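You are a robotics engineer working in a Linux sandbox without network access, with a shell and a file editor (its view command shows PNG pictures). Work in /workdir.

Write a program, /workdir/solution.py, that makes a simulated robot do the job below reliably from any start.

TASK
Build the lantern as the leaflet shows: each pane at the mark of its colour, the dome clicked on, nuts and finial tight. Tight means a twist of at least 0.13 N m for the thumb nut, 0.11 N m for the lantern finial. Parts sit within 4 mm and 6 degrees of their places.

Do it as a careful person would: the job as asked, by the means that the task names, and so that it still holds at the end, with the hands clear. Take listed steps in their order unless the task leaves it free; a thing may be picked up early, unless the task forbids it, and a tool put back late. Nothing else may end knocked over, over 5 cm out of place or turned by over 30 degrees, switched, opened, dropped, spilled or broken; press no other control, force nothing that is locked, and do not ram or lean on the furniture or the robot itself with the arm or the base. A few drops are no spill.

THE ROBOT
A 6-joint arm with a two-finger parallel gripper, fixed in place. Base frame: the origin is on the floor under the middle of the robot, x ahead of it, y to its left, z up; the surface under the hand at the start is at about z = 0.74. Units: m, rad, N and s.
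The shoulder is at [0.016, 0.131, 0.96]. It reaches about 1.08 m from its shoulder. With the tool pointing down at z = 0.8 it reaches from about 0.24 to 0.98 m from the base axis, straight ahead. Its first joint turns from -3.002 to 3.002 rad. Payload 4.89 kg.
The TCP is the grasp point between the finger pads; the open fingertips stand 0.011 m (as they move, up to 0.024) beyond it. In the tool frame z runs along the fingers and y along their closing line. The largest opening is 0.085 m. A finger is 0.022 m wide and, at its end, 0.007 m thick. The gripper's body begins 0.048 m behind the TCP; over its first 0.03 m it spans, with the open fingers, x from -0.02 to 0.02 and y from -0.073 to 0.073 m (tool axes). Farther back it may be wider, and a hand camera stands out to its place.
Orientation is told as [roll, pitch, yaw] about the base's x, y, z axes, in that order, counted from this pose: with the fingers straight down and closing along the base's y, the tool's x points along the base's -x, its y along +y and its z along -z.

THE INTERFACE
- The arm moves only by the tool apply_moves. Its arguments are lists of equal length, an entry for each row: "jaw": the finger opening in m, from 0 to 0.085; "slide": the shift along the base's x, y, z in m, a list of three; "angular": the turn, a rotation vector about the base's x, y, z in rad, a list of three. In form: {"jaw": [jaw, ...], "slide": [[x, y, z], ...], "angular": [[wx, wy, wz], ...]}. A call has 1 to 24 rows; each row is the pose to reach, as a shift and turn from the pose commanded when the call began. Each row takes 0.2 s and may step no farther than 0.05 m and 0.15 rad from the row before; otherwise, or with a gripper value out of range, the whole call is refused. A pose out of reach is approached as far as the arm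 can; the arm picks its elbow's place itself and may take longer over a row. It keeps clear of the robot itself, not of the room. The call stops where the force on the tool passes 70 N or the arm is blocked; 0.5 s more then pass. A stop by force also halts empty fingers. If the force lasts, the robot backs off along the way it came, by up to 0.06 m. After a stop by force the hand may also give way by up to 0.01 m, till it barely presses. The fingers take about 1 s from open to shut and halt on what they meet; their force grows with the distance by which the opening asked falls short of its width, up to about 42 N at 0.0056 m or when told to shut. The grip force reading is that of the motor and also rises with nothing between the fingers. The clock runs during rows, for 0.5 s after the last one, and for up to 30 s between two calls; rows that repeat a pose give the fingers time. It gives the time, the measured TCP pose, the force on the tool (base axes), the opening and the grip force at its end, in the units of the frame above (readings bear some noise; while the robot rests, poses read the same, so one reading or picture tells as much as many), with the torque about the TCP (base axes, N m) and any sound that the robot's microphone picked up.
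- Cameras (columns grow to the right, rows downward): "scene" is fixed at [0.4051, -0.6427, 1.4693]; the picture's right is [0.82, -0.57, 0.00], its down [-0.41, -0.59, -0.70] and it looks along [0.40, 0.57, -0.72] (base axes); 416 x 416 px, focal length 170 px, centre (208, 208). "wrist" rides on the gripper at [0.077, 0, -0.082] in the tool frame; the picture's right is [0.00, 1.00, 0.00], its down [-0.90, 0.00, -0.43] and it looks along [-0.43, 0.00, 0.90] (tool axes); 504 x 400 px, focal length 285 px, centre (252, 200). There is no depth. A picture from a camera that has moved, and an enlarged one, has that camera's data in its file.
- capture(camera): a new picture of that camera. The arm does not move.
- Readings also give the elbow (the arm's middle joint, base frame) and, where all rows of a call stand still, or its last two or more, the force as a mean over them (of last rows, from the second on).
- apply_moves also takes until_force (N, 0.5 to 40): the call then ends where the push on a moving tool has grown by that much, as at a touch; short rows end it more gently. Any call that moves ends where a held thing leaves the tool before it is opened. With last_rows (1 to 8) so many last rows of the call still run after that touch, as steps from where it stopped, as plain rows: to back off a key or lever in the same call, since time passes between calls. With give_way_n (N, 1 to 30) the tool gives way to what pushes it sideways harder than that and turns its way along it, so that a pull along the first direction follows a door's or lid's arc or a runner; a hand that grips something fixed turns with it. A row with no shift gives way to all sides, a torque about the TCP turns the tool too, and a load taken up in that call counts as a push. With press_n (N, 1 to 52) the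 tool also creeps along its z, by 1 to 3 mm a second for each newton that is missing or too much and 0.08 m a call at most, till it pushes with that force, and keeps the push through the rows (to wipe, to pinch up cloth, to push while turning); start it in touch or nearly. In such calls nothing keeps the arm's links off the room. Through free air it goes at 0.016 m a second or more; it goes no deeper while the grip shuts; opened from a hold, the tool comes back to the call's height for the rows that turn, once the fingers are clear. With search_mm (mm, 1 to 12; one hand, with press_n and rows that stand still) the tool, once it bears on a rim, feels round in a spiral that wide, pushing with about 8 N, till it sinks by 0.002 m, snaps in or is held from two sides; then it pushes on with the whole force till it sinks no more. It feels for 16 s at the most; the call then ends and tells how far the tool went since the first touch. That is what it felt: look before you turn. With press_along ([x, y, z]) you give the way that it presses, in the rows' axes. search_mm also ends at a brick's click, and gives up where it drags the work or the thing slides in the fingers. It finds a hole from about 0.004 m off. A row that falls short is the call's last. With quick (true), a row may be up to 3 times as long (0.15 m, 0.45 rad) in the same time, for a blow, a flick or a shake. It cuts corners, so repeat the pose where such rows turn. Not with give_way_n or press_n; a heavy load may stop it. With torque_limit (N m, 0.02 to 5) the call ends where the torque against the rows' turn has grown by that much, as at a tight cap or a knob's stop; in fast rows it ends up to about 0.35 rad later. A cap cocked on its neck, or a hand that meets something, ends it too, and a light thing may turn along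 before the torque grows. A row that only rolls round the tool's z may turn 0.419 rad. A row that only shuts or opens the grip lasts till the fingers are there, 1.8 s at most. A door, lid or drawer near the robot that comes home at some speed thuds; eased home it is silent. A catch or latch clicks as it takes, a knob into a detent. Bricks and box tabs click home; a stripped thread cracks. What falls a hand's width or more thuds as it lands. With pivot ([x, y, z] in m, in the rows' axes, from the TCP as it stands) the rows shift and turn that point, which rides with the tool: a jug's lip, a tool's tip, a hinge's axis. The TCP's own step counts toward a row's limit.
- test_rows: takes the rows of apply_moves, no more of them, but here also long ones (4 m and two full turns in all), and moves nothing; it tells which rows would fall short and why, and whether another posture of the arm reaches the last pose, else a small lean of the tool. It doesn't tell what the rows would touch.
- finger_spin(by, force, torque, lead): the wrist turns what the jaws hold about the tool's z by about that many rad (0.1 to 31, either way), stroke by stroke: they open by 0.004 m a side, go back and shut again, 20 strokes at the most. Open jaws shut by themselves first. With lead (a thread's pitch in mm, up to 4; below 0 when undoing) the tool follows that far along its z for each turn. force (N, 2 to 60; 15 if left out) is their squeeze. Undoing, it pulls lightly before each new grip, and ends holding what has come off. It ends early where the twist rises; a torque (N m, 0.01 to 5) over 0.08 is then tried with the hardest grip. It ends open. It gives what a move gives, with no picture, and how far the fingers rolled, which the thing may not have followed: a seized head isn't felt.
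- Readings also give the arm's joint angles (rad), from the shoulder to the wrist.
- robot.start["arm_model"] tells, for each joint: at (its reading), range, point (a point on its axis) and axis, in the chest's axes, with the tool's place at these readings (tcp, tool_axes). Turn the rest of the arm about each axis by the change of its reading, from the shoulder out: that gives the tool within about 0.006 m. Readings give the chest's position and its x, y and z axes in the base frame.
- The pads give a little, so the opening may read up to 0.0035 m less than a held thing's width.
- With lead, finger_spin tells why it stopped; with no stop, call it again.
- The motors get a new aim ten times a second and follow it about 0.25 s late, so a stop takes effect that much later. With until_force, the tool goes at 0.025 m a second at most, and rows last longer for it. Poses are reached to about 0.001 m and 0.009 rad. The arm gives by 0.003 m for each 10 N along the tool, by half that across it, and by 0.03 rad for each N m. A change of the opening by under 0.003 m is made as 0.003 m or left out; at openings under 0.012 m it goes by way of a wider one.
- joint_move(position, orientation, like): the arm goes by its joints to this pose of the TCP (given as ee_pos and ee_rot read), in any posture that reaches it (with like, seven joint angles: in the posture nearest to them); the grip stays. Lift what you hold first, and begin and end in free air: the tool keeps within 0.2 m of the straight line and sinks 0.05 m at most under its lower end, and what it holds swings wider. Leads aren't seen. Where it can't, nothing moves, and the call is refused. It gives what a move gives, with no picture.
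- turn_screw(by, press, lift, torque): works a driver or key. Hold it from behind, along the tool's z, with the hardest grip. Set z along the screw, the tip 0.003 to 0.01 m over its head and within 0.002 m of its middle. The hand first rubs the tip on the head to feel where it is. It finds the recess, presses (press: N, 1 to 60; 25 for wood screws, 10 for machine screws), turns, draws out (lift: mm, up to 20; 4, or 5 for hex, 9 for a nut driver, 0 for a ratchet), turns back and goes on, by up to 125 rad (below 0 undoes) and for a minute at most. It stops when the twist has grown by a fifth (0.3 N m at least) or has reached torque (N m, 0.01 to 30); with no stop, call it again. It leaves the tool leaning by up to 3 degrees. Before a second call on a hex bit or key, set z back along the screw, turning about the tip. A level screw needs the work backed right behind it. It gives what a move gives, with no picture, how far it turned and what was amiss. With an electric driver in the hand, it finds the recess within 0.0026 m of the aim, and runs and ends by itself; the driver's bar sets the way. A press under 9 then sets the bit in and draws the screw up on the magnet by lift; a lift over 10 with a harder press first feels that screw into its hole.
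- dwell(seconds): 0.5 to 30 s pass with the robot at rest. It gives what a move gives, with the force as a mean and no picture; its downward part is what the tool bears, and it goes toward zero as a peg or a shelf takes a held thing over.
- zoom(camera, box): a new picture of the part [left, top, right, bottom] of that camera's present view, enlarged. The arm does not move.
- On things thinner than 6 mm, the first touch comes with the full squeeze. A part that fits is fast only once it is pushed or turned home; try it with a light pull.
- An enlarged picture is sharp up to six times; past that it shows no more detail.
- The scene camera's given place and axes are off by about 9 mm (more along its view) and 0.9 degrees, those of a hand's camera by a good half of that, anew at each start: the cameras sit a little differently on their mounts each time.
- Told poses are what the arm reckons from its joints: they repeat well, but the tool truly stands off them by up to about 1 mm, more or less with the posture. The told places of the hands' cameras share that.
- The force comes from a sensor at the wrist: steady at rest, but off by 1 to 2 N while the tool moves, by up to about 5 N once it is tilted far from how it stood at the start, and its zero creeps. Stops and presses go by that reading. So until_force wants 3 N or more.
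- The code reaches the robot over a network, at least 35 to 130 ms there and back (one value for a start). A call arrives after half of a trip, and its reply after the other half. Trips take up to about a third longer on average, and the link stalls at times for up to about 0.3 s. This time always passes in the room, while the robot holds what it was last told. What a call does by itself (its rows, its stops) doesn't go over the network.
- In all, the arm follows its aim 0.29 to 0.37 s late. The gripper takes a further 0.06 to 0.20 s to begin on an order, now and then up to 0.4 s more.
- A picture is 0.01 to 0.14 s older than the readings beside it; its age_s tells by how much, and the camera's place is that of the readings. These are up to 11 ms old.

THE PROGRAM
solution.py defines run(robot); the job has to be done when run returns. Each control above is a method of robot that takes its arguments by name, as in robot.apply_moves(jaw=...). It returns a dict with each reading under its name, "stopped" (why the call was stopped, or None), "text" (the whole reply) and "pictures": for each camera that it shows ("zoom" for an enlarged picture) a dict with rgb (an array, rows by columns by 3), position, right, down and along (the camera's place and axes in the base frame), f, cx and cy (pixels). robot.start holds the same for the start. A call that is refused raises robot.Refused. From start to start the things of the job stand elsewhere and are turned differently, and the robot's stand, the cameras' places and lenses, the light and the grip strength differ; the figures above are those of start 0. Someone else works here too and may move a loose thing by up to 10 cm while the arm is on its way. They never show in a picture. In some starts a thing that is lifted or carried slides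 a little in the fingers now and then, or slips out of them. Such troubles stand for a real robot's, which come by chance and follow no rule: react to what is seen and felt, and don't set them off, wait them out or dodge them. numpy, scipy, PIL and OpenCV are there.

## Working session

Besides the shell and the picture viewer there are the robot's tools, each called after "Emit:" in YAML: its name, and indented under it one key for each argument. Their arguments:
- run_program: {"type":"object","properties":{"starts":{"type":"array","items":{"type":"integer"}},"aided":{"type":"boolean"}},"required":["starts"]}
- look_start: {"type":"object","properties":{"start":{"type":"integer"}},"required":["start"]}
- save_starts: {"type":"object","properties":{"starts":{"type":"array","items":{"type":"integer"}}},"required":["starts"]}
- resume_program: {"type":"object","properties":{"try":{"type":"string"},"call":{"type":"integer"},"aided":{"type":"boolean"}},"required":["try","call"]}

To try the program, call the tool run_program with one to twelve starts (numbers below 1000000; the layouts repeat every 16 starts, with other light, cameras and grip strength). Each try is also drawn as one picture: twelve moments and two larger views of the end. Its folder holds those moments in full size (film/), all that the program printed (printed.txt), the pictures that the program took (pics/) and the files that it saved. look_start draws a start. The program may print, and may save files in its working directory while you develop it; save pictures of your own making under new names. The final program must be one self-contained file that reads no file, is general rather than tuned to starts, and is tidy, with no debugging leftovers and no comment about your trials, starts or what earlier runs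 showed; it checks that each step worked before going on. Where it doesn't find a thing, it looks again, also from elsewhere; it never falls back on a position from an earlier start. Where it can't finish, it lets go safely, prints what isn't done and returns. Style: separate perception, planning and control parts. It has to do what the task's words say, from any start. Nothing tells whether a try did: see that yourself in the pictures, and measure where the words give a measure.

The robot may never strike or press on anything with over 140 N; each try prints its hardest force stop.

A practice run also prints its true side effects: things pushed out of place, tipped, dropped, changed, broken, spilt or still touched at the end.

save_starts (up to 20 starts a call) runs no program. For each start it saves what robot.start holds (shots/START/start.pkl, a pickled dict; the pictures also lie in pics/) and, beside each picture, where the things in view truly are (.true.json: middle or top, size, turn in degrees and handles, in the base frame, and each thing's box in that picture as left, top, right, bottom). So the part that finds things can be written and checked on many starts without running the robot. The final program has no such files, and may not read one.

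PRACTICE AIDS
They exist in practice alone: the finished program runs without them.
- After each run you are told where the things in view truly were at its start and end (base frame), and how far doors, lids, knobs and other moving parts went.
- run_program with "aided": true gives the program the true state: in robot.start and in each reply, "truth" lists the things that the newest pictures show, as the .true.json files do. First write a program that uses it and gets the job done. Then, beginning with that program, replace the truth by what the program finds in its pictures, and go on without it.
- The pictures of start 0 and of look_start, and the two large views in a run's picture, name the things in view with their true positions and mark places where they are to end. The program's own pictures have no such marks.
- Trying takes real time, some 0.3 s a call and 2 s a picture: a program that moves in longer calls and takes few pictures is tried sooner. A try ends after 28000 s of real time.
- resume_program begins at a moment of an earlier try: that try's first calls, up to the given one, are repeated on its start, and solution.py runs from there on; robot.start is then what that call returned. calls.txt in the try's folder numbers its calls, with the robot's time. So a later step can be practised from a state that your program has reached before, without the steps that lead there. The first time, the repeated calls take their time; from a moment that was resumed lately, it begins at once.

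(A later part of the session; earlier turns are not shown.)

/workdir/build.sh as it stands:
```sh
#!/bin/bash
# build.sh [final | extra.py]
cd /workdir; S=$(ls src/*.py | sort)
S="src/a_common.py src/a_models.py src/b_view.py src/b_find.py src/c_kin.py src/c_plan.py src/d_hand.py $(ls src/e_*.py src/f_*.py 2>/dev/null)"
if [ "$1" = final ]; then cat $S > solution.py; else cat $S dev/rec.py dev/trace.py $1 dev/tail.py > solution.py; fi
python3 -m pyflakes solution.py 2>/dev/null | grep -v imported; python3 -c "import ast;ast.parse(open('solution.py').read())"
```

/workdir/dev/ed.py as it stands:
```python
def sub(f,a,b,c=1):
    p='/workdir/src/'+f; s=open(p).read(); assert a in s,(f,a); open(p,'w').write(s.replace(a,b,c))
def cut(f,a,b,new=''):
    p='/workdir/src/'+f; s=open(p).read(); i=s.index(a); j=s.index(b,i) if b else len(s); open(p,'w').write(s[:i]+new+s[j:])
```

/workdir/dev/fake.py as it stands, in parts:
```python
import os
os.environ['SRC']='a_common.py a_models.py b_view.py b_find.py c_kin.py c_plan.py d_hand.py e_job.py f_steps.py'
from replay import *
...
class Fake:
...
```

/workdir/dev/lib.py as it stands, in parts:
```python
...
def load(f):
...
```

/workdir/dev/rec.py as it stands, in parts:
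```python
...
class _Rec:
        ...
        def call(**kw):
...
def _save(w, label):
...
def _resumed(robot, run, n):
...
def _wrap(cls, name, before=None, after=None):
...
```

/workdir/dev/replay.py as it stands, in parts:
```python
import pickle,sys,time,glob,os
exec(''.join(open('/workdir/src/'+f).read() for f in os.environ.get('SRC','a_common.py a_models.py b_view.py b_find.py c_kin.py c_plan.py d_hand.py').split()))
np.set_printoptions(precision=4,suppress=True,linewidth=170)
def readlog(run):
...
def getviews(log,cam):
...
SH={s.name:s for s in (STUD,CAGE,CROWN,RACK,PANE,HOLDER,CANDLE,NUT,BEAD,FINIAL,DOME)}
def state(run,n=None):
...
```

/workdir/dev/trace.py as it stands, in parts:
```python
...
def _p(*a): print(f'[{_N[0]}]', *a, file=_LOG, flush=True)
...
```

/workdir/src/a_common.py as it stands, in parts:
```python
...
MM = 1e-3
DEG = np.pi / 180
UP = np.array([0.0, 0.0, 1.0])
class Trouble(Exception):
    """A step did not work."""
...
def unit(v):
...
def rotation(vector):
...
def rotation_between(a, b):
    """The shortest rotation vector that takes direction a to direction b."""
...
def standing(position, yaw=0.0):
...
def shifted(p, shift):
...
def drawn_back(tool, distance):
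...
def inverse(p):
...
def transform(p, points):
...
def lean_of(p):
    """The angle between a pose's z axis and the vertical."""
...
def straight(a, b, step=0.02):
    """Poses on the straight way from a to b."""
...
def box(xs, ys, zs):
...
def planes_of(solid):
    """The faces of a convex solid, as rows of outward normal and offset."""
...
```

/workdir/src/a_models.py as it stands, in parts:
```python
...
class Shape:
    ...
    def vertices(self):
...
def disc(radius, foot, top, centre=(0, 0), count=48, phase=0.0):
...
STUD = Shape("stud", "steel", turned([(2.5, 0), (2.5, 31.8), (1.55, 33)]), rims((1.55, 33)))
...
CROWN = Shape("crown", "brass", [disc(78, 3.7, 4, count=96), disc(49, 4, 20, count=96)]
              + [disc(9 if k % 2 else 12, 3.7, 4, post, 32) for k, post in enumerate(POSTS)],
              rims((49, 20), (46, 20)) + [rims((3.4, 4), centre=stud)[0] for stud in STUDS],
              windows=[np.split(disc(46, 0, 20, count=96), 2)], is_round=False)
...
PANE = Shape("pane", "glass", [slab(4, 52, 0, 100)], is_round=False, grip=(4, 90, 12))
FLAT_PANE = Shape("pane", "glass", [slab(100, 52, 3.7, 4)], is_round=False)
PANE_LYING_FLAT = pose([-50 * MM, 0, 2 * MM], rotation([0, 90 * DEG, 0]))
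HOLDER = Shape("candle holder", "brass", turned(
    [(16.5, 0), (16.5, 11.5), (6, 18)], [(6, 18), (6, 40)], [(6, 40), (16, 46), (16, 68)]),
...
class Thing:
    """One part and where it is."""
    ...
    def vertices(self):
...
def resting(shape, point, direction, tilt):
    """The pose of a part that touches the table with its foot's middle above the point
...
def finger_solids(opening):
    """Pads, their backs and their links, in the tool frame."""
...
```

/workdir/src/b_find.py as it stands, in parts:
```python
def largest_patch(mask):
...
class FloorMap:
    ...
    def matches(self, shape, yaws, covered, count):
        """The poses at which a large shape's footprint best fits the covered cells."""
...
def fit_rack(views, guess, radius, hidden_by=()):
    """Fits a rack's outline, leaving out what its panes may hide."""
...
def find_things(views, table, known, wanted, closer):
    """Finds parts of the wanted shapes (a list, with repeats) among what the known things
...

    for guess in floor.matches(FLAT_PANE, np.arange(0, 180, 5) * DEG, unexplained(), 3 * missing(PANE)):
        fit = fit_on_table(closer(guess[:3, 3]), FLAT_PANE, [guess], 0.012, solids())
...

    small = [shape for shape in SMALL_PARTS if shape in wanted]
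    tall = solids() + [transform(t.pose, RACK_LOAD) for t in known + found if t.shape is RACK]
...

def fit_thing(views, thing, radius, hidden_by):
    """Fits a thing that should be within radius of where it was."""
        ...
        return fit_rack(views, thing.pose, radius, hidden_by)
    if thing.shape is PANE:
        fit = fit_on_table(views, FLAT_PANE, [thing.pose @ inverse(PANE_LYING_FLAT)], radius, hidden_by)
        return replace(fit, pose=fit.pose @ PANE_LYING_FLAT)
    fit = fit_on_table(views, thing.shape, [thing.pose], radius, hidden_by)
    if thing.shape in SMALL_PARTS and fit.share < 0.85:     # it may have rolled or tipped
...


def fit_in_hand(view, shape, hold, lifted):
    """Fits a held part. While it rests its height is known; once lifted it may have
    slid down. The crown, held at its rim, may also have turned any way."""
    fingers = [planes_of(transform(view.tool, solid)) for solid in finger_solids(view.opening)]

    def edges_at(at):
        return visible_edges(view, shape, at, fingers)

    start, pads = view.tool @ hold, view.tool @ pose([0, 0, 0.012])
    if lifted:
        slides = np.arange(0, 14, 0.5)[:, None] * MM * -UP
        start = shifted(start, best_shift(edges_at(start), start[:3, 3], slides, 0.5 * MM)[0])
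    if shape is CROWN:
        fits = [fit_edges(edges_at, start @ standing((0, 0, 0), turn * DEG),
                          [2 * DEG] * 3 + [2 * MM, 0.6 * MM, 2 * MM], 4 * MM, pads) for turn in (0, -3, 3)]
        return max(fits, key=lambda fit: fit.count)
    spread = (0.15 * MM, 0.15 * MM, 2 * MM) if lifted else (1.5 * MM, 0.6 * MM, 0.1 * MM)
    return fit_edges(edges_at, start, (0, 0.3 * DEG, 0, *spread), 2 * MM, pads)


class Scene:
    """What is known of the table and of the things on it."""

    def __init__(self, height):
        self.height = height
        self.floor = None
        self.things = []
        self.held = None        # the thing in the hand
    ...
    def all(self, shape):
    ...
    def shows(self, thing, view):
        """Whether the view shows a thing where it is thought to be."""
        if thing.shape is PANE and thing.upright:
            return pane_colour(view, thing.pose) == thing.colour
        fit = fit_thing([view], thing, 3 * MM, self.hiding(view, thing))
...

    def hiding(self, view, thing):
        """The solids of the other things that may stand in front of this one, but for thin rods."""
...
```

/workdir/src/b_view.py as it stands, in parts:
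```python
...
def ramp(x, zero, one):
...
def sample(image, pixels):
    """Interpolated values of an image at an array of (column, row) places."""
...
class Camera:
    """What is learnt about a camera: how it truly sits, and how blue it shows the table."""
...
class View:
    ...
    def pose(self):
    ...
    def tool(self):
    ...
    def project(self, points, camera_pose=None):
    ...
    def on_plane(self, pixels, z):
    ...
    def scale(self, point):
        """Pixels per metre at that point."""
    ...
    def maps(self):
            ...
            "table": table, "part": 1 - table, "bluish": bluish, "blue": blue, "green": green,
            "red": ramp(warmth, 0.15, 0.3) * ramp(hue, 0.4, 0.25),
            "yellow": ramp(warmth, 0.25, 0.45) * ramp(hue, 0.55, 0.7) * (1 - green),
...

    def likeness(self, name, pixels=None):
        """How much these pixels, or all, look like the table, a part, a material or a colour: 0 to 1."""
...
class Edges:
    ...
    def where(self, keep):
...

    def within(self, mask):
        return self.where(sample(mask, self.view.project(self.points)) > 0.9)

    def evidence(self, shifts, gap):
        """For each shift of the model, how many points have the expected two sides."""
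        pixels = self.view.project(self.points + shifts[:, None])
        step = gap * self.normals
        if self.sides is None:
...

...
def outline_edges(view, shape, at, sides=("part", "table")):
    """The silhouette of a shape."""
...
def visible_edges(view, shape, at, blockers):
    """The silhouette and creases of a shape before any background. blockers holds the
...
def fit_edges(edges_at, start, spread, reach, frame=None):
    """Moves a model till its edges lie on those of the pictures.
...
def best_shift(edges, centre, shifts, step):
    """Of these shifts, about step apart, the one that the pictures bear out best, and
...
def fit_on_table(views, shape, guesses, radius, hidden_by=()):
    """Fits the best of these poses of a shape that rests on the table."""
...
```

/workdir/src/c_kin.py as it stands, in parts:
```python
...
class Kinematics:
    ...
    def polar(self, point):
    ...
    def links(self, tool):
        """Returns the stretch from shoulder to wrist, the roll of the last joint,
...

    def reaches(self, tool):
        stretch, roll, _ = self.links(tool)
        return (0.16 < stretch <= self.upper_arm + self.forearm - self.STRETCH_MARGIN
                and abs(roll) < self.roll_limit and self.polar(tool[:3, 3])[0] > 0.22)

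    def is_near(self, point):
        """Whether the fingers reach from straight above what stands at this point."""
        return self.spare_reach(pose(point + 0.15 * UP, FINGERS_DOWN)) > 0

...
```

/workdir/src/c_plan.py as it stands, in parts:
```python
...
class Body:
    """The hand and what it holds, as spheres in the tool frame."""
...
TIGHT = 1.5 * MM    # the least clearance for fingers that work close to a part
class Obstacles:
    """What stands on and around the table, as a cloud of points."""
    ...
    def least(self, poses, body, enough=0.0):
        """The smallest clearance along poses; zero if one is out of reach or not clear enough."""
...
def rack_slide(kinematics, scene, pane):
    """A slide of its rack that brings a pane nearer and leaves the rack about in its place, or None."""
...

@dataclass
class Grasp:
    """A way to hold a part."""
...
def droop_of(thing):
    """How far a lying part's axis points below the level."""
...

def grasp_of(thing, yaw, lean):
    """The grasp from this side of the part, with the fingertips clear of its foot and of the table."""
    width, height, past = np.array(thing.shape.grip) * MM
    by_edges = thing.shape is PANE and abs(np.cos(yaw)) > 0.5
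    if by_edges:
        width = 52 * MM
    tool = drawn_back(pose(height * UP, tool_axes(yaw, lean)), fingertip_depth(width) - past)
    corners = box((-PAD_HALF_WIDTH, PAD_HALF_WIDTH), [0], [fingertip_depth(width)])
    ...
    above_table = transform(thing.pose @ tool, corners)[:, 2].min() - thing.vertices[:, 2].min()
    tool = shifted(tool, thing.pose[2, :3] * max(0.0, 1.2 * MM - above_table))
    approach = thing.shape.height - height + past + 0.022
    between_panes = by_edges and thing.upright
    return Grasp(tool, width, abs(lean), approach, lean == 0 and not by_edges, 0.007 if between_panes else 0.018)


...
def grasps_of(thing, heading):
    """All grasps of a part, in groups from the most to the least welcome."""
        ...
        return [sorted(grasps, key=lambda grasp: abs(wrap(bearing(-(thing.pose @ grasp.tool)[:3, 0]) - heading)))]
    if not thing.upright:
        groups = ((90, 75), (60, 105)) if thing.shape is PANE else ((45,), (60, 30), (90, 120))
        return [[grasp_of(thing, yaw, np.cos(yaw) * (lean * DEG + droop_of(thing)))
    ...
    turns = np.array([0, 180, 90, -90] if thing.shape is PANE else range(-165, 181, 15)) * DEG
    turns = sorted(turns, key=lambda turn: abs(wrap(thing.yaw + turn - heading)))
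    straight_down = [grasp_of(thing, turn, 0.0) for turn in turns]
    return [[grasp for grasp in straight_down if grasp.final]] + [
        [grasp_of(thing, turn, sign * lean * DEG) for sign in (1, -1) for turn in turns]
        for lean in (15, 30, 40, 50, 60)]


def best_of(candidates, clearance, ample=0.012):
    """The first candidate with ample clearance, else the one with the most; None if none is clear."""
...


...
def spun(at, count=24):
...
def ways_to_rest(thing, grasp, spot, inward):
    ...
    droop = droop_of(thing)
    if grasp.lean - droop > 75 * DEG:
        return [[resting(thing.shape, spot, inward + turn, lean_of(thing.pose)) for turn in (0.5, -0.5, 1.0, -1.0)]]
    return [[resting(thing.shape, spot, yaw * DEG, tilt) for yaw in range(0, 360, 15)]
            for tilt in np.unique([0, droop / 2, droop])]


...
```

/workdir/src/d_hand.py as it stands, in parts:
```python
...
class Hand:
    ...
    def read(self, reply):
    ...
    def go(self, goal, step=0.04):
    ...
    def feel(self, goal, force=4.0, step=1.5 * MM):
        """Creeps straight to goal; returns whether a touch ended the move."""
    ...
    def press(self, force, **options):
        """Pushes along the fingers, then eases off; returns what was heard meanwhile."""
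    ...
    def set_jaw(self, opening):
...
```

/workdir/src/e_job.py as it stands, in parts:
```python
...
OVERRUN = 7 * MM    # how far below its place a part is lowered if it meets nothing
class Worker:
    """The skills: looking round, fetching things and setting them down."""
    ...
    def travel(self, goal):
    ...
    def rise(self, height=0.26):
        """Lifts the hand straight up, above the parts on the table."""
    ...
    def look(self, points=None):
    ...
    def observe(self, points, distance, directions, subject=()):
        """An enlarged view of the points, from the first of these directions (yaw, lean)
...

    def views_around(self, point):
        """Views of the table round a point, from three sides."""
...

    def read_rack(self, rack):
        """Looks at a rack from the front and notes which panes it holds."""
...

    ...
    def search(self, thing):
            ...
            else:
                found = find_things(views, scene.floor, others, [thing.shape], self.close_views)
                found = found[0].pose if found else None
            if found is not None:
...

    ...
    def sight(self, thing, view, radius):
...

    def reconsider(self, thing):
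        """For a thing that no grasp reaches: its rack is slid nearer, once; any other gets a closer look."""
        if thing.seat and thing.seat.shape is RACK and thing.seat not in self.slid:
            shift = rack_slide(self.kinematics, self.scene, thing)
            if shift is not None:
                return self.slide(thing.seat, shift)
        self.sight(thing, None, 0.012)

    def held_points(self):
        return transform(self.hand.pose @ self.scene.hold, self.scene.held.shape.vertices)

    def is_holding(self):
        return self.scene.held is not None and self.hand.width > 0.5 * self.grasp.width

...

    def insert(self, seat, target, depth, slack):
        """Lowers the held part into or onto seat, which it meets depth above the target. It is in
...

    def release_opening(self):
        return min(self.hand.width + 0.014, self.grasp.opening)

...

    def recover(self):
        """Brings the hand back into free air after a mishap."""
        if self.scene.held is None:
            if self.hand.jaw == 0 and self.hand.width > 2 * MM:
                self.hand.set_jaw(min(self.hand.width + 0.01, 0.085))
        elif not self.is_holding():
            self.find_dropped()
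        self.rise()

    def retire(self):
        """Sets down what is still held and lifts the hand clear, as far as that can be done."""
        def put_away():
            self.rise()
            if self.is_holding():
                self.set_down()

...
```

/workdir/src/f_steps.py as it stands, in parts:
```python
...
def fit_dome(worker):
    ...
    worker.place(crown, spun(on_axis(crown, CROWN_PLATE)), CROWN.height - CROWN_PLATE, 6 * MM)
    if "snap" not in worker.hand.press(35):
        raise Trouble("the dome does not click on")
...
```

```bash
cd /workdir/dev && python3 - <<'EOF'
from ed import *
sub('b_view.py','ramp(hue, 0.4, 0.25),','ramp(hue, 0.52, 0.37),')
cut('b_view.py','    def within(self, mask):','    def evidence','''    def within(self, mask):
        """The points that the mask leaves, thinned out where they crowd."""
        kept = self.where(sample(mask, self.view.project(self.points)) > 0.9)
        cells = (self.view.project(kept.points) // 2).astype(int)
        return kept.where(np.unique(cells, axis=0, return_index=True)[1])

''')
cut('b_find.py','def fit_in_hand','class Scene','''def fit_in_hand(view, shape, hold, lifted):
    """Fits a held part. While it rests its height is known; once lifted it may have
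    slid up or down. The crown, held at its rim, may also have turned any way."""
    def edges_at(at):
        return visible_edges(view, shape, at, fingers)

    def fit_from(start):
        if shape is CROWN:
            fits = [fit_edges(edges_at, start @ standing((0, 0, 0), turn * DEG),
                              [2 * DEG] * 3 + [2 * MM, 0.6 * MM, 2 * MM], 4 * MM, pads) for turn in (0, -3, 3)]
            return max(fits, key=lambda fit: fit.count)
        spread = (0.15 * MM, 0.15 * MM, 2 * MM) if lifted else (1.5 * MM, 0.6 * MM, 0.1 * MM)
        return fit_edges(edges_at, start, (0, 0.3 * DEG, 0, *spread), 2 * MM, pads)

    fingers = [planes_of(transform(view.tool, solid)) for solid in finger_solids(view.opening)]
    expected, pads = view.tool @ hold, view.tool @ pose([0, 0, 0.012])
    best = fit_from(expected)
    for slide in (0, -5, 5, -10, 10) if lifted else ():
        start = shifted(expected, slide * MM * UP)
        nearby = np.arange(-2.5, 2.6, 0.5)[:, None] * MM * UP
        fit = fit_from(shifted(start, best_shift(edges_at(start), start[:3, 3], nearby, 0.5 * MM)[0]))
        if fit.share > best.share + 0.05:
            best = fit
    return best


''')
cut('c_kin.py','    def reaches','    def is_near','''    def reaches(self, tool):
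        stretch, roll, joints = self.links(tool)
        meets_stand = any(self.polar(joint)[0] < 0.19 and joint[2] < self.shoulder[2] + 0.1 for joint in joints[1:])
        return (0.16 < stretch <= self.upper_arm + self.forearm - self.STRETCH_MARGIN
                and abs(roll) < self.roll_limit and self.polar(tool[:3, 3])[0] > 0.22 and not meets_stand)

''')
EOF
cat > t19.py <<'EOF'
# refits of all logged in-hand views with the present code
from replay import *
for run in sys.argv[1:]:
    log=readlog(run);f=open(f'/workdir/runs/{run}/fits.pkl','rb');F={}
    while True:
        try: n,name,P,camd=pickle.load(f);F[n]=(name,P,camd)
        except Exception: break
    import re
    H=[(int(m[1]),m[2],float(m[3])) for m in re.finditer(r'\[(\d+)\]   hold ([a-z ]+) \[.*\] r\[.*\] (\S+) ',open(f'../runs/{run}/trace.txt').read())]
    cam=Camera();cam.__dict__.update(list(F.values())[-1][2]);V={v.n:v for v in getviews(log,cam)};prev=None;t0=time.process_time();out=[];k=0
    for n,name,sh in H:
        v=V[n];hold=inverse(v.tool)@F[n][1]
        if prev and prev[0]==name and n-prev[2]<12 and n<=int(os.environ.get('MAXN',9999)):
            fit=fit_in_hand(v,SH[name],prev[1],True);d=(inverse(v.tool)@fit.pose-hold)[:3,3]*1000;k+=1
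            if np.linalg.norm(d)>0.5: out.append(f'{n} {name} {d.round(1)} {sh}->{fit.share:.2f}')
        prev=(name,hold,n)
    print(run,k,'cpu/fit %.1f'%((time.process_time()-t0)/max(k,1)),out[:8])
EOF
python3 t19.py 032_start55 032_start60 032_start62 030_start32 030_start41 023_start19 023_start27; python3 - <<'EOF'
from replay import *
cam,sc=state('032_start54',258);V={v.n:v for v in getviews(readlog('032_start54'),cam)}
rack=[p for p in sc.all(PANE) if p.root is not sc.cage][0].seat
for d in (0,3,-3):
  for n in (261,263):
    f=fit_rack([V[n]],rack.pose@pose([0,d*MM,0]),4*MM,sc.hiding(V[n],rack));print(n,(f.pose-rack.pose)[:3,3]*1000,f.share,f.count)
EOF
```

```text
032_start55 19 cpu/fit 0.2 ['345 thumb nut [-0.3  0.   0.4] 0.81->0.85', '432 thumb nut [  0.1  -0.2 -13.2] 0.59->0.88', '441 thumb nut [  0.    0.  -13.1] 0.55->0.91', '451 thumb nut [ -0.  -0. -13.] 0.53->0.90', '461 thumb nut [  0.1   0.  -13.2] 0.62->0.90', '471 thumb nut [  0.    0.  -13.2] 0.61->0.90', '480 thumb nut [  0.1   0.1 -13.2] 0.6->0.90', '490 thumb nut [  0.1   0.1 -13.2] 0.57->0.92']
032_start60 12 cpu/fit 0.2 []
032_start62 13 cpu/fit 0.2 []
030_start32 11 cpu/fit 0.2 []
030_start41 12 cpu/fit 0.2 []
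023_start19 11 cpu/fit 0.2 []
023_start27 14 cpu/fit 0.2 []
261 [-0.3284 -0.8737  0.    ] 1.0 165
263 [-0.2943 -0.7181  0.    ] 1.0 153
261 [-0.3353 -0.9084  0.    ] 1.0 165
263 [-0.2946 -0.7195  0.    ] 1.0 153
261 [-0.333  -0.8909  0.    ] 1.0 166
263 [-0.2952 -0.7238  0.    ] 1.0 154
```

```bash
cd /workdir/dev && python3 - <<'EOF'
from ed import *
cut('a_models.py','FLAT_PANE = ','HOLDER = Shape','''PANE_END_FOR_END = pose(PANE.height * UP, rotation([np.pi, 0, 0]))
''')
cut('b_find.py','    for guess in floor.matches(FLAT_PANE','    small = [shape')
cut('b_find.py','    if thing.shape is PANE:\n        fit = fit_on_table(views, FLAT_PANE','    fit = fit_on_table(views, thing.shape, [thing.pose]')
sub('b_find.py','def fit_thing(views','''def colour_patch(view, colour, table, hidden_by):
    """The mask of the largest patch of a colour that lies over the table and is no known thing."""
    mask = view.likeness(colour) * view.clear(hidden_by) > 0.5
    mask[mask] = table.at(table.top, view.on_plane(np.argwhere(mask)[:, ::-1] + 0.5, table.height))
    return largest_patch(ndimage.binary_closing(mask, iterations=3))


def patch_middle(view, patch, z):
    """Where a patch is, taken at that height, and its area there."""
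    middle = view.on_plane(np.argwhere(patch)[:, ::-1].mean(axis=0, keepdims=True) + 0.5, z)[0]
    return middle, patch.sum() / view.scale(middle) ** 2


def match_pane(views, patches, middle, hidden_by):
    """The pose near that middle at which a pane best covers these patches, by a narrowing random search."""
    def overlap(middles, axes):
        total, points = 0.0, middles[:, None] + face @ axes.transpose(0, 2, 1)
        for view, patch, mask in zip(views, patches, masks):
            slant = abs(axes[:, :, 0] @ unit(middle - view.pose[:3, 3])) + 0.05
            area = 52 * 100 * slant * (MM * view.scale(middle)) ** 2
            covered, clear = (area[:, None] * sample(mask, view.project(points)).mean(axis=1)).T
            total += covered / (clear + patch.sum() - covered + 1)
        return total

    face = box([0], np.linspace(-22, 22, 5), np.linspace(-45, 45, 9)) * MM
    masks = [np.dstack([patch, view.clear(hidden_by)]) for view, patch in zip(views, patches)]
    random = np.random.default_rng(0)
    middles, axes = np.tile(middle, (4000, 1)), Rotation.from_quat(random.normal(size=(4000, 4))).as_matrix()
    for spread in np.geomspace(1, 0.08, 12):
        middles = middles + random.normal(0, 0.012 * spread, middles.shape)
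        axes = rotation(random.normal(0, 0.25 * spread, middles.shape)) @ axes
        best = np.argsort(-overlap(middles, axes))[:100].repeat(20)
        middles, axes = middles[best], axes[best]
    return pose(middles[0], axes[0]) @ pose(-PANE.height / 2 * UP)


def settled(at, height):
    """A loose pane's pose with its top end uppermost, and square on the table if it nearly is so."""
    at = at if at[2, 2] > 0 else at @ PANE_END_FOR_END
    steepest = at[:3, abs(at[2, :3]).argmax()]
    turn = rotation_between(steepest * np.sign(steepest[2]), UP)
    if np.linalg.norm(turn) < 3 * DEG:
        middle = pose(Thing(PANE, at).middle)
        at = middle @ pose(axes=rotation(turn)) @ inverse(middle) @ at
    above = Thing(PANE, at).vertices[:, 2].min() - height
    return shifted(at, -above * UP) if above < 2.5 * MM else at


def find_pane(views, table, known, colour, closer):
    """The pose of a loose pane, whether it lies, stands or leans; None if none shows."""
    def edges_at(at):
        return [outline_edges(view, PANE, at).within(view.clear(hidden_by)) for view in views]

    hidden_by = [solid for solid in [table.leaflet] + [s for thing in known for s in thing.solids] if len(solid)]
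    patches = [(view, colour_patch(view, colour, table, hidden_by)) for view in views]
    seen = [patch_middle(view, patch, table.height + 0.02) for view, patch in patches if patch.any()]
    middle, area = max(seen, key=lambda entry: entry[1], default=(None, 0.0))
    views = closer(middle) if area > 0.025 ** 2 else []
    if len(views) < 2:
        return None
    at = match_pane(views, [colour_patch(view, colour, table, hidden_by) for view in views], middle, hidden_by)
    fit = fit_edges(edges_at, at, [0.1] * 3 + [0.01] * 3, 5 * MM, pose(Thing(PANE, at).middle))
    return settled(fit.pose, table.height) if fit.share > 0.6 and fit.count > 50 else None


def fit_thing(views''')
sub('b_find.py','''        if thing.shape is PANE and thing.upright:
            return pane_colour''','''        if thing.shape is PANE:
            return pane_colour''')
sub('c_plan.py','''    between_panes = by_edges and thing.upright
    return Grasp(tool, width, abs(lean), approach, lean == 0 and not by_edges, 0.007 if between_panes else 0.018)''','''    return Grasp(tool, width, abs(lean), approach, lean == 0 and not by_edges, 0.007 if by_edges else 0.018)''')
cut('c_plan.py','    if not thing.upright:\n        groups','    turns = sorted(turns','''    if not thing.upright and thing.shape is not PANE:
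        return [[grasp_of(thing, yaw, np.cos(yaw) * (lean * DEG + droop_of(thing)))
                 for yaw in (0, np.pi) for lean in leans] for leans in ((45,), (60, 30), (90, 120))]
    turns = np.array([0, 180, 90, -90] if thing.shape is PANE else range(-165, 181, 15)) * DEG
''')
sub('c_plan.py','for lean in (15, 30, 40, 50, 60)]','for lean in ((15, 30, 40, 50, 60) if thing.upright else (60, 50, 70, 40, 30, 15))]')
sub('e_job.py','''        if thing.shape is PANE and thing.upright:
            facing''','''        if thing.shape is PANE and thing.seat:
            facing''')
cut('e_job.py','    def views_around','    def read_rack','''    def views_around(self, point, radius=0.2):
        """Views of the table round a point, from three sides."""
        self.hand.set_jaw(0.0)
        heading = self.kinematics.heading(point)
        sides = [[(heading + side * turn, lean) for lean in (-0.1, 0.15, 0.4, 0.65) for turn in (1.7, 0.8)]
                 for side in (1, 0, -1)]
        views = [self.observe(point + disc(radius / MM, 0, 50), 0.26 + radius, directions, self.scene.things)
                 for directions in sides]
        return [view for view in views if view]

''')
sub('e_job.py','''            else:
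                found = find_things(views, scene.floor, others''','''            elif thing.shape is PANE:
                found = find_pane(views, scene.floor, others, thing.colour, partial(self.views_around, radius=0.08))
            else:
                found = find_things(views, scene.floor, others''')
cut('e_job.py','    def reconsider','    def held_points','''    def reconsider(self, thing):
        """For a thing that no grasp reaches: a pane's rack is slid nearer, once, a pane that lies
        is tried by its other end, and any other thing gets a closer look."""
        rack = thing.seat if thing.shape is PANE else None
        shift = rack_slide(self.kinematics, self.scene, thing) if rack and rack not in self.slid else None
        if shift is not None:
            self.slide(rack, shift)
        elif thing.shape is PANE and not thing.upright:
            thing.pose = thing.pose @ PANE_END_FOR_END
        else:
            self.sight(thing, None, 0.012)

''')
cut('e_job.py','    def insert(self','    def release_opening','''    def feel_for_opening(self, target, height):
        """For a held part that bears on a rim at that height: a pane is tried further along its slot,
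        any other part in a spiral. Returns how high the part stays."""
        hand, scene, hold = self.hand, self.scene, self.scene.hold
        if scene.held.shape is not PANE:
            hand.press(8, search_mm=4)
            found = (hand.pose @ hold)[:3, 3]
            return self.lower(pose(np.r_[found[:2], target[2, 3]], target[:3, :3]), found[2] - target[2, 3])
        for aside in np.array([3.5, -3.5, 7, -7, 10.5, -10.5]) * MM:
            hand.go(shifted(hand.pose, 5 * MM * UP))
            scene.hold = hold @ pose([0, aside, 0])
            reached = self.lower(target, height + 5 * MM)
            if reached < height - 8 * MM:
                return reached
        scene.hold = hold
        return height

    def is_held_back(self, lift):
        """Lifts the held part with a light pull; returns whether it is fast."""
        return self.hand.feel(shifted(self.hand.pose, lift * UP), 7.0, 3 * MM)

    def insert(self, seat, target, depth, slack):
        """Lowers the held part into or onto seat, which it meets depth above the target. It is in
        if it comes to rest less than slack above the target. Returns the target as last seen."""
        for attempt in range(3):
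            target = self.line_up(seat, target, depth + 0.012)
            height = self.lower(target, depth + 5 * MM)
            if attempt == 1 and height > max(slack, depth - 4 * MM):
                height = self.feel_for_opening(target, height)
            if MM - OVERRUN < height < slack:
                return target
            if self.is_held_back(depth + 0.012 - height) and seat.shape is STUD:    # the thread has taken it
                return target
            if height < 0 or attempt:
                local = inverse(seat.pose) @ target
                self.sight(seat.root, None, 0.012)
                target = seat.pose @ local
        raise Trouble(f"the {self.scene.held} does not go in")

''')
sub('f_steps.py','''    if "snap" not in worker.hand.press(35):''','''    if "snap" not in worker.hand.press(35) and not worker.is_held_back(0.02):''')
cut('e_job.py','    def recover','    def retire','''    def recover(self):
        """Brings the hand back into free air after a mishap. A part that is still held is set down,
        to be taken afresh."""
        if self.scene.held is None:
            if self.hand.jaw == 0 and self.hand.width > 2 * MM:
                self.hand.set_jaw(min(self.hand.width + 0.01, 0.085))
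        elif not self.is_holding():
            self.find_dropped()
        elif self.resting_place(self.scene.held, self.scene.hold, self.grasp):
            self.rise()
            self.set_down()
        self.rise()

''')
EOF
cat > x1.py <<'EOF'
_wrap(None, 'find_pane', after=lambda r, *a: _p('  find_pane', r is not None and (Thing(PANE, r).middle.round(4), r[2, :3].round(3)), [(t['centre'], t['tilt'], t['yaw']) for t in _T.get('now', []) if t['name'].endswith('pane') and t['centre'][2] < 0.795]))
def _drop_step(shape, colour, k, h, v):
    done = [False]
    def step(worker):
        part = next_part(worker, shape, colour); worker.fetch(part)
        if not done[0]:
            done[0] = True
            hand = worker.hand
            where = k(part) if callable(k) else np.array(k)
            worker.travel(shifted(hand.pose, where * [1, 1, 0] + (worker.scene.height + h) * UP - (hand.pose @ worker.scene.hold)[:3, 3]))
            hand.jaw = hand.width + 0.02
            try: hand.call([shifted(hand.pose, np.array(v) * j) for j in range(1, 5)])
            except Trouble: pass
            hand.jaw = 0.0; hand.call([hand.pose] * 2); _p('DROPPED', hand.heard)
            raise Trouble('forced drop')
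        worker.set_down()
    return step
def run(robot):
    worker = _resumed(robot, RUN, CALL)
    for shape, colour, k, h, v in DROPS:
        try: persist(worker, _drop_step(shape, colour, k, h, v), 3)
        except Trouble: _p('FAILED', shape.name); worker.retire()
    _save(worker, 'end')
RUN, CALL = '032_start55', 0
DROPS = ((PANE, 'blue', (0.45, 0.15, 0), 0.10, (0.02, 0.0, 0.005)), (PANE, 'red', (0.45, 0.4, 0), 0.12, (-0.02, -0.01, 0.01)),
         (PANE, 'yellow', (0.42, -0.1, 0), 0.08, (0.01, 0.02, 0.01)), (PANE, 'green', (0.66, 0.35, 0), 0.12, (0.015, 0, 0.01)))
EOF
ls ../runs/032_start55/state_* | head -30 | tr '\n' ' '
```

```text
../runs/032_start55/state_0.pkl ../runs/032_start55/state_118.pkl ../runs/032_start55/state_140.pkl ../runs/032_start55/state_163.pkl ../runs/032_start55/state_199.pkl ../runs/032_start55/state_220.pkl ../runs/032_start55/state_243.pkl ../runs/032_start55/state_264.pkl ../runs/032_start55/state_286.pkl ../runs/032_start55/state_307.pkl ../runs/032_start55/state_371.pkl ../runs/032_start55/state_54.pkl ../runs/032_start55/state_76.pkl ../runs/032_start55/state_97.pkl 
```

```bash
cd /workdir && sed -i "s/RUN, CALL = '032_start55', 0/RUN, CALL = '032_start55', 54/" dev/x1.py && ./build.sh dev/x1.py
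```

```text
(no output)
```

Emit:
resume_program:
  try: "032_start55"
  call: 54
  aided: true

```text
start 55: the program ran to its end; ended at 745 s after 317 calls; force stops 0; side effects: none; picture: runs/033_start55/film.png
truly, at the start (base frame, m): lantern cage middle [0.61, 0.025, 0.807], turned -177.0 degrees; lantern pane middle [0.619, 0.437, 0.798], turned -19.0 degrees; lantern pane middle [0.596, 0.369, 0.798], turned -19.0 degrees; lantern pane middle [0.572, 0.301, 0.798], turned -19.0 degrees; lantern pane middle [0.549, 0.233, 0.798], turned -19.0 degrees; lantern pane middle [0.734, 0.471, 0.798], turned -2.0 degrees; lantern pane middle [0.732, 0.399, 0.798], turned -2.0 degrees; lantern pane middle [0.73, 0.327, 0.798], turned -2.0 degrees; lantern pane middle [0.728, 0.255, 0.798], turned -2.0 degrees; candle holder middle [0.781, 0.16, 0.774], turned -162.0 degrees; short candle middle [0.782, -0.432, 0.769], turned 125.0 degrees; lantern crown middle [0.667, -0.193, 0.75], turned -84.0 degrees; thumb nut middle [0.523, -0.373, 0.751], turned 103.0 degrees; lantern dome middle [0.847, -0.151, 0.804], turned -99.0 degrees; lantern finial middle [0.725, -0.437, 0.752], turned -143.0 degrees; pane holder middle [0.584, 0.335, 0.755], turned -109.0 degrees
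truly, at the end (base frame, m): lantern cage middle [0.61, 0.025, 0.807], turned -177.0 degrees; lantern pane middle [0.677, 0.347, 0.757], turned -2.0 degrees; lantern pane middle [0.481, 0.408, 0.742], turned 76.0 degrees; lantern pane middle [0.57, 0.302, 0.798], turned -19.0 degrees; lantern pane middle [0.597, 0.369, 0.798], turned 161.0 degrees; lantern pane middle [0.734, 0.471, 0.798], turned -2.0 degrees; lantern pane middle [0.732, 0.399, 0.798], turned -2.0 degrees; lantern pane middle [0.734, 0.327, 0.798], turned -2.0 degrees; lantern pane middle [0.546, 0.233, 0.798], turned -19.0 degrees; candle holder middle [0.781, 0.16, 0.774], turned -162.0 degrees; short candle middle [0.782, -0.432, 0.769], turned 125.0 degrees; lantern crown middle [0.667, -0.193, 0.75], turned -84.0 degrees; thumb nut middle [0.523, -0.373, 0.751], turned 103.0 degrees; lantern dome middle [0.847, -0.151, 0.804], turned -99.0 degrees; lantern finial middle [0.725, -0.437, 0.752], turned -143.0 degrees; pane holder middle [0.584, 0.335, 0.755], turned -109.0 degrees
```

```bash
cd /workdir/runs; grep -v -E "true-held|refit rack" 033_start55/trace.txt | cut -c1-210 | head -70
```

```text
[54] --- t=98 []
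[54]   grasp blue pane [0.573 0.301 0.748] lean 0 w 4
[66]     heard  thud
[67] DROPPED 
[67] TROUBLE forced drop
[68]   SEARCH blue pane
[81]   find_pane (array([0.5091, 0.132 , 0.7417]), array([-1., -0.,  0.])) [([0.509, 0.132, 0.742], 90, 161.0)]
[81]   found blue pane [0.462 0.148 0.742] upright False
[81]   grasp blue pane [0.556 0.116 0.742] lean 60 w 52
[85]   refit blue pane [-0.5  0.4  0. ] r[-0.  0.  0.] 1.00 229
[103]   lower -3.6 [0.  4.  1.3]
[105]   grasp blue pane [0.573 0.301 0.748] lean 0 w 4
[113] TROUBLE the blue pane slipped out of the fingers
[116]   shows blue pane False
[118]   shows blue pane False
[120]   shows blue pane False
[123]   shows blue pane False
[123]   SEARCH blue pane
[137]   find_pane (array([0.5484, 0.3103, 0.7655]), array([ 0.878, -0.004,  0.478])) [([0.548, 0.31, 0.764], 63, 161.0)]
[137]   found blue pane [0.507 0.325 0.742] upright False
[137]   grasp blue pane [0.507 0.325 0.742] lean 40 w 52
[140]   refit blue pane [ 0.2 -0.2  0. ] r[ 0.  0. -0.] 0.94 103
[155]   lower 1.4 [ 0.3 -1.1 -0.9]
[157]   grasp blue pane [0.573 0.301 0.748] lean 0 w 4
[174]   lower 0.5 [-1.   0.8  0.3]
[176] --- t=350 []
[176]   grasp red pane [0.596 0.369 0.748] lean 0 w 4
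[187]     heard  thud
[188] DROPPED 
[188] TROUBLE forced drop
[188]   SEARCH red pane
[201]   find_pane (array([0.3883, 0.4226, 0.7417]), array([ 1.,  0., -0.])) [([0.388, 0.422, 0.742], 90, -19.0)]
[201]   found red pane [0.341 0.438 0.742] upright False
[201]   grasp red pane [0.341 0.438 0.742] lean 60 w 52
[204]   refit red pane [0.3 0.1 0. ] r[-0.  -0.  -0.1] 0.97 223
[211] TROUBLE a part slipped out of the fingers
[212]   SEARCH red pane
[225]   find_pane (array([0.4713, 0.4055, 0.7417]), array([-1., -0.,  0.])) [([0.471, 0.405, 0.742], 90, -18.0)]
[225]   found red pane [0.424 0.421 0.742] upright False
[225]   grasp red pane [0.424 0.421 0.742] lean 60 w 52
[228]   refit red pane [0.2 0.  0. ] r[-0. -0. -0.] 0.95 220
[235] TROUBLE a part slipped out of the fingers
[235] FAILED pane
[237] --- t=473 []
[244] TROUBLE the red pane slipped out of the fingers
[245]   SEARCH red pane
[258]   find_pane (array([0.4813, 0.4081, 0.7417]), array([ 1.,  0., -0.])) [([0.481, 0.408, 0.742], 90, 76.0)]
[258]   found red pane [0.432 0.418 0.742] upright False
[258]   grasp yellow pane [0.55  0.233 0.748] lean 0 w 4
[271] DROPPED 
[271] TROUBLE forced drop
[272]   SEARCH yellow pane
[286]   find_pane (array([ 0.3694, -0.0797,  0.7417]), array([-1.,  0.,  0.])) [([0.481, 0.408, 0.742], 90, 76.0), ([0.369, -0.08, 0.742], 90, 161.0)]
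[286]   found yellow pane [ 0.322 -0.064  0.742] upright False
[286]   grasp yellow pane [ 0.322 -0.064  0.742] lean 60 w 52
[289]   refit yellow pane [ 0.3 -0.2  0. ] r[-0. -0.  0.] 0.86 199
[307]   lower 0.4 [-0.3  4.3  0.7]
[309]   grasp yellow pane [0.596 0.369 0.748] lean 0 w 4
[325]   lower 0.3 [-0.8  0.8  0. ]
[327] --- t=662 []
[327]   grasp green pane [0.62  0.437 0.748] lean 0 w 4
[338]     heard  thud
[339] DROPPED 
[339] TROUBLE forced drop
[339]   SEARCH green pane
[352]   find_pane (array([0.6795, 0.3474, 0.7587]), array([ 0.943, -0.015,  0.334])) [([0.679, 0.347, 0.758], 71, -1.0), ([0.481, 0.408, 0.742], 90, 76.0)]
[352]   found green pane [0.632 0.349 0.742] upright False
[352] TROUBLE no grasp reaches the green pane
[352]   grasp green pane [0.729 0.256 0.748] lean 0 w 4
[369]   lower 0.1 [-0.6  0.7  0.1]
```

```bash
cd /workdir/dev; python3 t_calls.py 033_start55 86 113 30 | cut -c1-170 | grep -v -E "zoom|capture"; python3 t_calls.py 033_start55 205 211 60 | cut -c1-190;  python3 t_calls.py 033_start55 231 236 60 | cut -c1-190; grep true-held ../runs/033_start55/trace.txt | cut -c1-100 | tr '\n' ' '
```

```text
86 4r jaw59 [  5.6  -1.7 -10.2]  [451.6 151.3 792.2] F [-0.9, 2.1, 0.5] T [-0.27, -0.06, -0.16] w58.9 
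87 2r jaw59 [-0.4  0.2 -0.3]  [450.5 151.7 792. ] F [-0.6, 2.1, 0.4] T [-0.27, -0.02, -0.16] w58.9 
88 10r jaw59 [ 15.9  -5.4 -27.8] {'until_force': 6.0} [466.7 146.5 764.5] F [-1.1, 2.4, -0.1] T [-0.32, -0.13, -0.18] w58.9 
89 4r jaw59 [-0.3 -0.2 -0.3]  [466.6 146.6 764.4] F [-0.7, 2.4, 0.2] T [-0.31, -0.04, -0.19] w58.9 
90 2r jaw0 [0. 0. 0.]  [466.5 146.6 764.4] F [-0.4, 2.3, 2.7] T [-0.34, -0.06, -0.2] w52.1 
91 5r jaw0 [ 0.  0. 15.]  [465.9 145.9 778.8] F [-0.9, 2.3, -0.3] T [-0.3, -0.07, -0.2] w52.1 
92 24r jaw0 [ 61.8 101.7 199.3]  [529.  248.2 977.7] F [-0.4, 3.4, -0.1] T [-0.32, 0.02, -0.39] w52.1 
93 14r jaw0 [ 22.2  59.8 -89.6]  [550.2 307.9 888.9] F [-0.6, 3.8, 0.3] T [-0.26, 0.09, -0.48] w52.1 
95 24r jaw0 [ 33.4   1.2 174. ]  [ 584.   308.2 1062.5] F [-1.1, 0.6, -1.1] T [-0.09, -0.17, -0.02] w52.1 
96 2r jaw0 [-0.4  1.3  0.2]  [ 583.5  309.8 1062.9] F [-0.8, 0.5, -1.2] T [-0.07, -0.12, -0.01] w52.1 
98 24r jaw0 [ -32.2   -1.8 -180.9]  [551.4 308.3 882.1] F [-0.5, 4.1, -0.2] T [-0.3, 0.04, -0.5] w52.1 
99 2r jaw0 [-0.1 -0.4 -6. ]  [551.3 308.1 876.1] F [-0.4, 3.7, 0.0] T [-0.28, 0.06, -0.47] w52.1 
100 4r jaw0 [ 0.  -0.2 -7. ]  [550.7 307.8 869. ] F [-0.6, 4.0, -0.3] T [-0.3, 0.01, -0.51] w52.1 
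101 2r jaw0 [0.6 0.1 0.1]  [551.6 308.3 868.9] F [-0.5, 4.2, -0.5] T [-0.32, 0.01, -0.53] w52.1 
102 9r jaw0 [ -0.3  -0.4 -22.8] {'until_force': 6.0} [552.  307.4 846.4] F [0.2, 4.0, 0.1] T [-0.28, 0.11, -0.53] w52.1 
103 16r jaw0 [ -0.7   0.5 -11.3] {'until_force': 4.0} [551.3 307.9 838.5] F [0.0, 4.0, 1.3] T [-0.38, -0.04, -0.52] w52.1 stopped in row 15: the force o
104 2r jaw59 [0. 0. 0.]  [551.3 307.9 838.6] F [-0.4, 3.8, 0.1] T [-0.29, 0.0, -0.47] w58.9 
105 4r jaw59 [-15.8   5.3   9.6]  [535.7 313.6 847.7] F [-0.2, 3.7, 0.5] T [-0.27, 0.05, -0.48] w58.9 
106 2r jaw22 [0. 0. 0.]  [535.7 313.5 847.7] F [0.0, 3.6, 0.2] T [-0.28, 0.04, -0.49] w21.7 
107 19r jaw22 [ 36.8 -12.8  46.1]  [572.5 300.4 894.3] F [-0.7, 0.1, -0.5] T [-0.04, -0.09, -0.01] w21.7 
109 4r jaw22 [  0.1   0.6 -12.5]  [572.3 300.3 881.7] F [-0.6, 0.6, -0.5] T [-0.09, -0.08, 0.0] w21.7 
110 2r jaw22 [0.2 0.7 0.1]  [572.3 301.7 881.9] F [-0.2, 0.4, -0.4] T [-0.08, -0.04, 0.0] w21.7 
111 10r jaw22 [  0.2  -0.7 -32.1] {'until_force': 6.0} [572.5 301.2 849.6] F [-0.7, 0.3, -0.4] T [-0.06, -0.11, 0.0] w21.7 
112 4r jaw22 [-0.  -0.2  0.2]  [572.6 301.2 849.6] F [-0.9, 0.3, -0.3] T [-0.06, -0.14, -0.01] w21.7 
113 2r jaw0 [0. 0. 0.]  [572.6 301.2 849.6] F [-0.9, 0.2, -0.3] T [-0.05, -0.14, 0.0] w0.0 
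205 4r jaw59 [ -6.3   2.3 -10.9]  [444.8 402.8 791.4] F [-0.3, -0.8, -1.3] T [0.11, 0.02, -0.05] w58.9 
206 2r jaw59 [0.1 0.2 0.5]  [443.9 403.7 792.6] F [0.1, -1.3, -1.6] T [0.18, 0.09, -0.07] w58.9 
207 10r jaw59 [-14.2   4.5 -28.4] {'until_force': 6.0} [430.5 408.  764.1] F [-0.1, -0.8, -1.1] T [0.11, 0.03, -0.04] w58.9 
208 4r jaw59 [-0.8  0.2  0.1]  [429.7 408.5 764.3] F [0.0, -1.1, -1.7] T [0.16, 0.08, -0.06] w58.9 
209 2r jaw0 [0. 0. 0.]  [429.8 408.4 764.4] F [-0.1, -1.3, -1.5] T [0.17, 0.06, -0.07] w52.1 
210 5r jaw0 [ 0.  0. 15.]  [429.5 408.4 779.2] F [-0.7, -1.0, -2.1] T [0.14, -0.02, -0.1] w52.1 
211 16r jaw0 [144.8 -32.8 108.8]  [509.6 395.4 839.2] F [-1.4, 1.6, -0.9] T [-0.25, -0.21, -0.1] w0.0 stopped in row 8: the held thing left the tool; the commande
231 4r jaw59 [0.1 0.5 0.3]  [513.2 391.8 763.9] F [0.1, -1.1, -1.3] T [0.15, 0.07, -0.06] w59.7 
232 2r jaw59 [-0.2 -0.2  0.3]  [513.2 391.8 764. ] F [0.1, -1.1, -1.1] T [0.14, 0.05, -0.06] w59.7 
233 2r jaw0 [0. 0. 0.]  [513.  391.6 765.1] F [-0.6, -0.9, 1.1] T [0.11, 0.08, -0.05] w52.1 
234 5r jaw0 [ 0.  0. 15.]  [512.9 391.6 779.8] F [0.1, -0.9, -2.3] T [0.13, 0.08, -0.06] w52.1 
235 16r jaw0 [ 61.5 -16.  108.3]  [527.2 388.3 805.1] F [-0.6, 0.4, -1.2] T [-0.06, -0.06, -0.02] w17.1 stopped in row 4: the held thing left the tool; the commande
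236 10r jaw0 [  0.    0.  194.8]  [ 527.3  388.4 1000.2] F [-0.6, 0.2, -1.5] T [-0.03, -0.05, -0.02] w0.0 
[63]      true-held [-0.5 -0.2 -0.3] tilt 0 yaw 0.0 [90]      true-held [0.2 0.8 0.3] tilt 90 yaw -7.1 [99]      true-held [-8.5 -0.4 10.1] tilt 163 yaw -0.3 [145]      true-held [-0.4  0.1  1.6] tilt 63 yaw -0.1 [152]      true-held [-0.5  1.   2.3] tilt 2 yaw -0.3 [166]      true-held [1.1 0.4 0.1] tilt 0 yaw -0.4 [170]      true-held [1.7 0.2 0.4] tilt 0 yaw 0.1 [184]      true-held [-0.9  0.3 -0.4] tilt 0 yaw 0.1 [209]      true-held [ 1.5 -0.4  0.7] tilt 90 yaw -35.9 [233]      true-held [0.5 0.1 0.8] tilt 90 yaw -10.8 [267]      true-held [ 2.  -0.1 -0.1] tilt 0 yaw 0.5 [294]      true-held [ 1.  -0.5  0.2] tilt 90 yaw 3.7 [303]      true-held [-0.3 -0.   0.5] tilt 179 yaw -0.5 [317]      true-held [-1.8  0.5  0. ] tilt 180 yaw 0.1 [321]      true-held [-1.1 -0.3  0.6] tilt 180 yaw 0.1 [335]      true-held [ 0.9  0.6 -0.9] tilt 0 yaw 0.3 [361]      true-held [ 1.4  0.7 -0.5] tilt 0 yaw 0.3 [365]      true-held [ 1.4 -0.  -0.6] tilt 0 yaw 0.3 
```

```bash
cd /workdir/dev; python3 - <<'EOF'
from ed import *
sub('c_plan.py','''def grasp_of(thing, yaw, lean):
    """The grasp from this side of the part, with the fingertips clear of its foot and of the table."""
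    width, height, past = np.array(thing.shape.grip) * MM
''','''def grasp_of(thing, yaw, lean, lower=0.0):
    """The grasp from this side of the part, with the fingertips clear of its foot and of the table."""
    width, height, past = np.array(thing.shape.grip) * MM - [0, lower, 0]
''')
sub('c_plan.py','max(0.0, 1.2 * MM - above_table)','max(0.0, 0.8 * MM - above_table)')
cut('c_plan.py','    straight_down = [grasp_of','def best_of','''    if not thing.upright:       # a pane is least apt to swing when held near its middle
        return [[grasp_of(thing, turn, sign * lean * DEG, lower) for sign in (1, -1) for turn in turns]
                for lower in (0.03, 0.0) for lean in (75, 90, 65, 55, 45, 30, 15)]
    straight_down = [grasp_of(thing, turn, 0.0) for turn in turns]
    return [[grasp for grasp in straight_down if grasp.final]] + [
        [grasp_of(thing, turn, sign * lean * DEG) for sign in (1, -1) for turn in turns]
        for lean in (15, 30, 40, 50, 60)]


''')
sub('c_plan.py','approach = thing.shape.height - height + past + 0.022','approach = thing.shape.height - height - lower + past + 0.022')
EOF
cat > t20.py <<'EOF'
from fake import *
run=sys.argv[1];R=Fake(run);w=Worker(R);cam,sc=state(run,int(sys.argv[2]));w.scene=sc;K=w.kinematics
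for t in sc.all(PANE):
    if t.seat: continue
    for flip in (0,1):
        print(t,t.middle,t.pose[2,:3]);o=Obstacles(K,sc,[t]);out=[];t0=time.time()
        for grp in grasps_of(t,K.heading(t.position)):
            for g in grp:
                tool=t.pose@g.tool;way=straight(drawn_back(tool,g.approach),tool)
                c=o.least(way,Body(g.opening),TIGHT)
                if c: out.append((round(g.lean/DEG),round(g.width*1000),round(g.tool[2,3]*1000),round(c*1000),w.resting_place(t,inverse(g.tool),g) is not None))
        print('  ',out,round(time.time()-t0,1));t.pose=t.pose@PANE_END_FOR_END
EOF
python3 t20.py 033_start55 999
```

```text
green pane [0.6795 0.3474 0.7587] [ 0.9425  0.0148 -0.3338]
   [] 0.1
green pane [0.6795 0.3474 0.7587] [ 0.9425 -0.0148  0.3338]
   [(75, 52, 62, 6, False), (90, 52, 60, 7, False)] 0.2
red pane [0.4813 0.4081 0.7417] [ 1.  0. -0.]
   [(75, 52, 62, 36, False), (90, 52, 60, 35, False), (90, 52, 60, 8, False), (65, 52, 64, 21, True), (75, 52, 92, 14, True), (90, 52, 90, 35, False)] 0.2
red pane [0.4813 0.4081 0.7417] [ 1. -0.  0.]
   [(75, 52, 62, 36, False), (75, 52, 62, 36, True), (90, 52, 60, 27, False), (90, 52, 60, 35, False), (65, 52, 64, 34, True), (65, 52, 64, 34, True), (55, 52, 65, 31, True), (55, 52, 65, 29, True), (45, 52, 66, 27, True), (45, 52, 66, 7, True), (30, 52, 67, 18, True), (75, 52, 92, 36, True), (75, 52, 92, 36, True), (90, 52, 90, 35, False), (90, 52, 90, 35, False), (65, 52, 94, 34, True), (65, 52, 94, 34, True), (55, 52, 95, 31, True), (55, 52, 95, 29, True), (45, 52, 96, 27, True), (45, 52, 96, 7, True), (30, 52, 97, 18, True)] 0.5
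```

```bash
cd /workdir/dev; python3 - <<'EOF'
from ed import *
sub('c_plan.py','''                for lower in (0.03, 0.0) for lean in (75, 90, 65, 55, 45, 30, 15)]''','''                for leans in ((75, 65, 55, 45, 30, 15), (90,)) for lower in (0.03, 0.0) for lean in leans]''')
sub('c_plan.py','''    if grasp.lean - droop > 75 * DEG:
        return [[resting(thing.shape, spot, inward + turn, lean_of(thing.pose)) for turn in (0.5, -0.5, 1.0, -1.0)]]
''','''    if thing.shape is PANE or grasp.lean - droop > 75 * DEG:
        tilt = min(thing.shape.tilts, key=lambda tilt: abs(tilt - lean_of(thing.pose)))
        lying = [resting(thing.shape, spot, inward + turn, tilt) for turn in (0.5, -0.5, 1.0, -1.0)]
        return [[way for at in lying for way in spun(at, 2)]]
''')
sub('e_job.py','''        if thing.shape is PANE:
            pockets''','''        if thing.shape is PANE and grasp.lean < 80 * DEG:
            pockets''')
s=open('x1.py').read()
i=s.index('RUN, CALL = ')
s=s[:i]+'''RUN, CALL = '032_start62', CALLN
DROPS = ((PANE, 'blue', (0.22, 0.42, 0), 0.10, (0.02, 0.0, 0.005)), (PANE, 'red', (0.55, 0.0, 0), 0.12, (-0.02, -0.01, 0.01)),
         (PANE, 'yellow', (0.42, 0.62, 0), 0.12, (-0.01, 0.02, 0.01)), (PANE, 'green', (0.26, 0.69, 0), 0.13, (0.0, 0.01, 0.0)),
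         (PANE, 'red', (0.28, 0.52, 0), 0.14, (0.01, -0.01, 0.0)), (PANE, 'blue', (0.1, 0.5, 0), 0.02, (0.0, 0.0, 0.0)))
'''
import glob
n=sorted(int(f.split('_')[-1][:-4]) for f in glob.glob('../runs/032_start62/state_*'))[1];print(n)
open('x1.py','w').write(s.replace('CALLN',str(n)))
EOF
python3 t20.py 033_start55 999 | head -4; cd ..; ./build.sh dev/x1.py
```

```text
55
green pane [0.6795 0.3474 0.7587] [ 0.9425  0.0148 -0.3338]
   [] 0.1
green pane [0.6795 0.3474 0.7587] [ 0.9425 -0.0148  0.3338]
   [(75, 52, 62, 6, False), (90, 52, 60, 7, False)] 0.2
```

```bash
cd /workdir/dev; python3 - <<'EOF'
from ed import *
sub('c_plan.py','''    if by_edges:
        width = 52 * MM
''','''    if by_edges:
        width, past = 52 * MM, MM if abs(lean) > SQUARE_ON else past
''')
sub('c_plan.py','''@dataclass
class Grasp:''','''SQUARE_ON = 80 * DEG    # fingers that lean more than this to a part's axis cannot stand it up


@dataclass
class Grasp:''')
sub('c_plan.py','grasp.lean - droop > 75 * DEG','grasp.lean - droop > SQUARE_ON')
sub('e_job.py','grasp.lean < 80 * DEG','grasp.lean < SQUARE_ON')
EOF
python3 t20.py 033_start55 999 | head -4; cd ..; ./build.sh dev/x1.py
```

```text
green pane [0.6795 0.3474 0.7587] [ 0.9425  0.0148 -0.3338]
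   [] 0.1
green pane [0.6795 0.3474 0.7587] [ 0.9425 -0.0148  0.3338]
   [(75, 52, 62, 6, False), (90, 52, 60, 18, True), (90, 52, 90, 3, True)] 0.2
```

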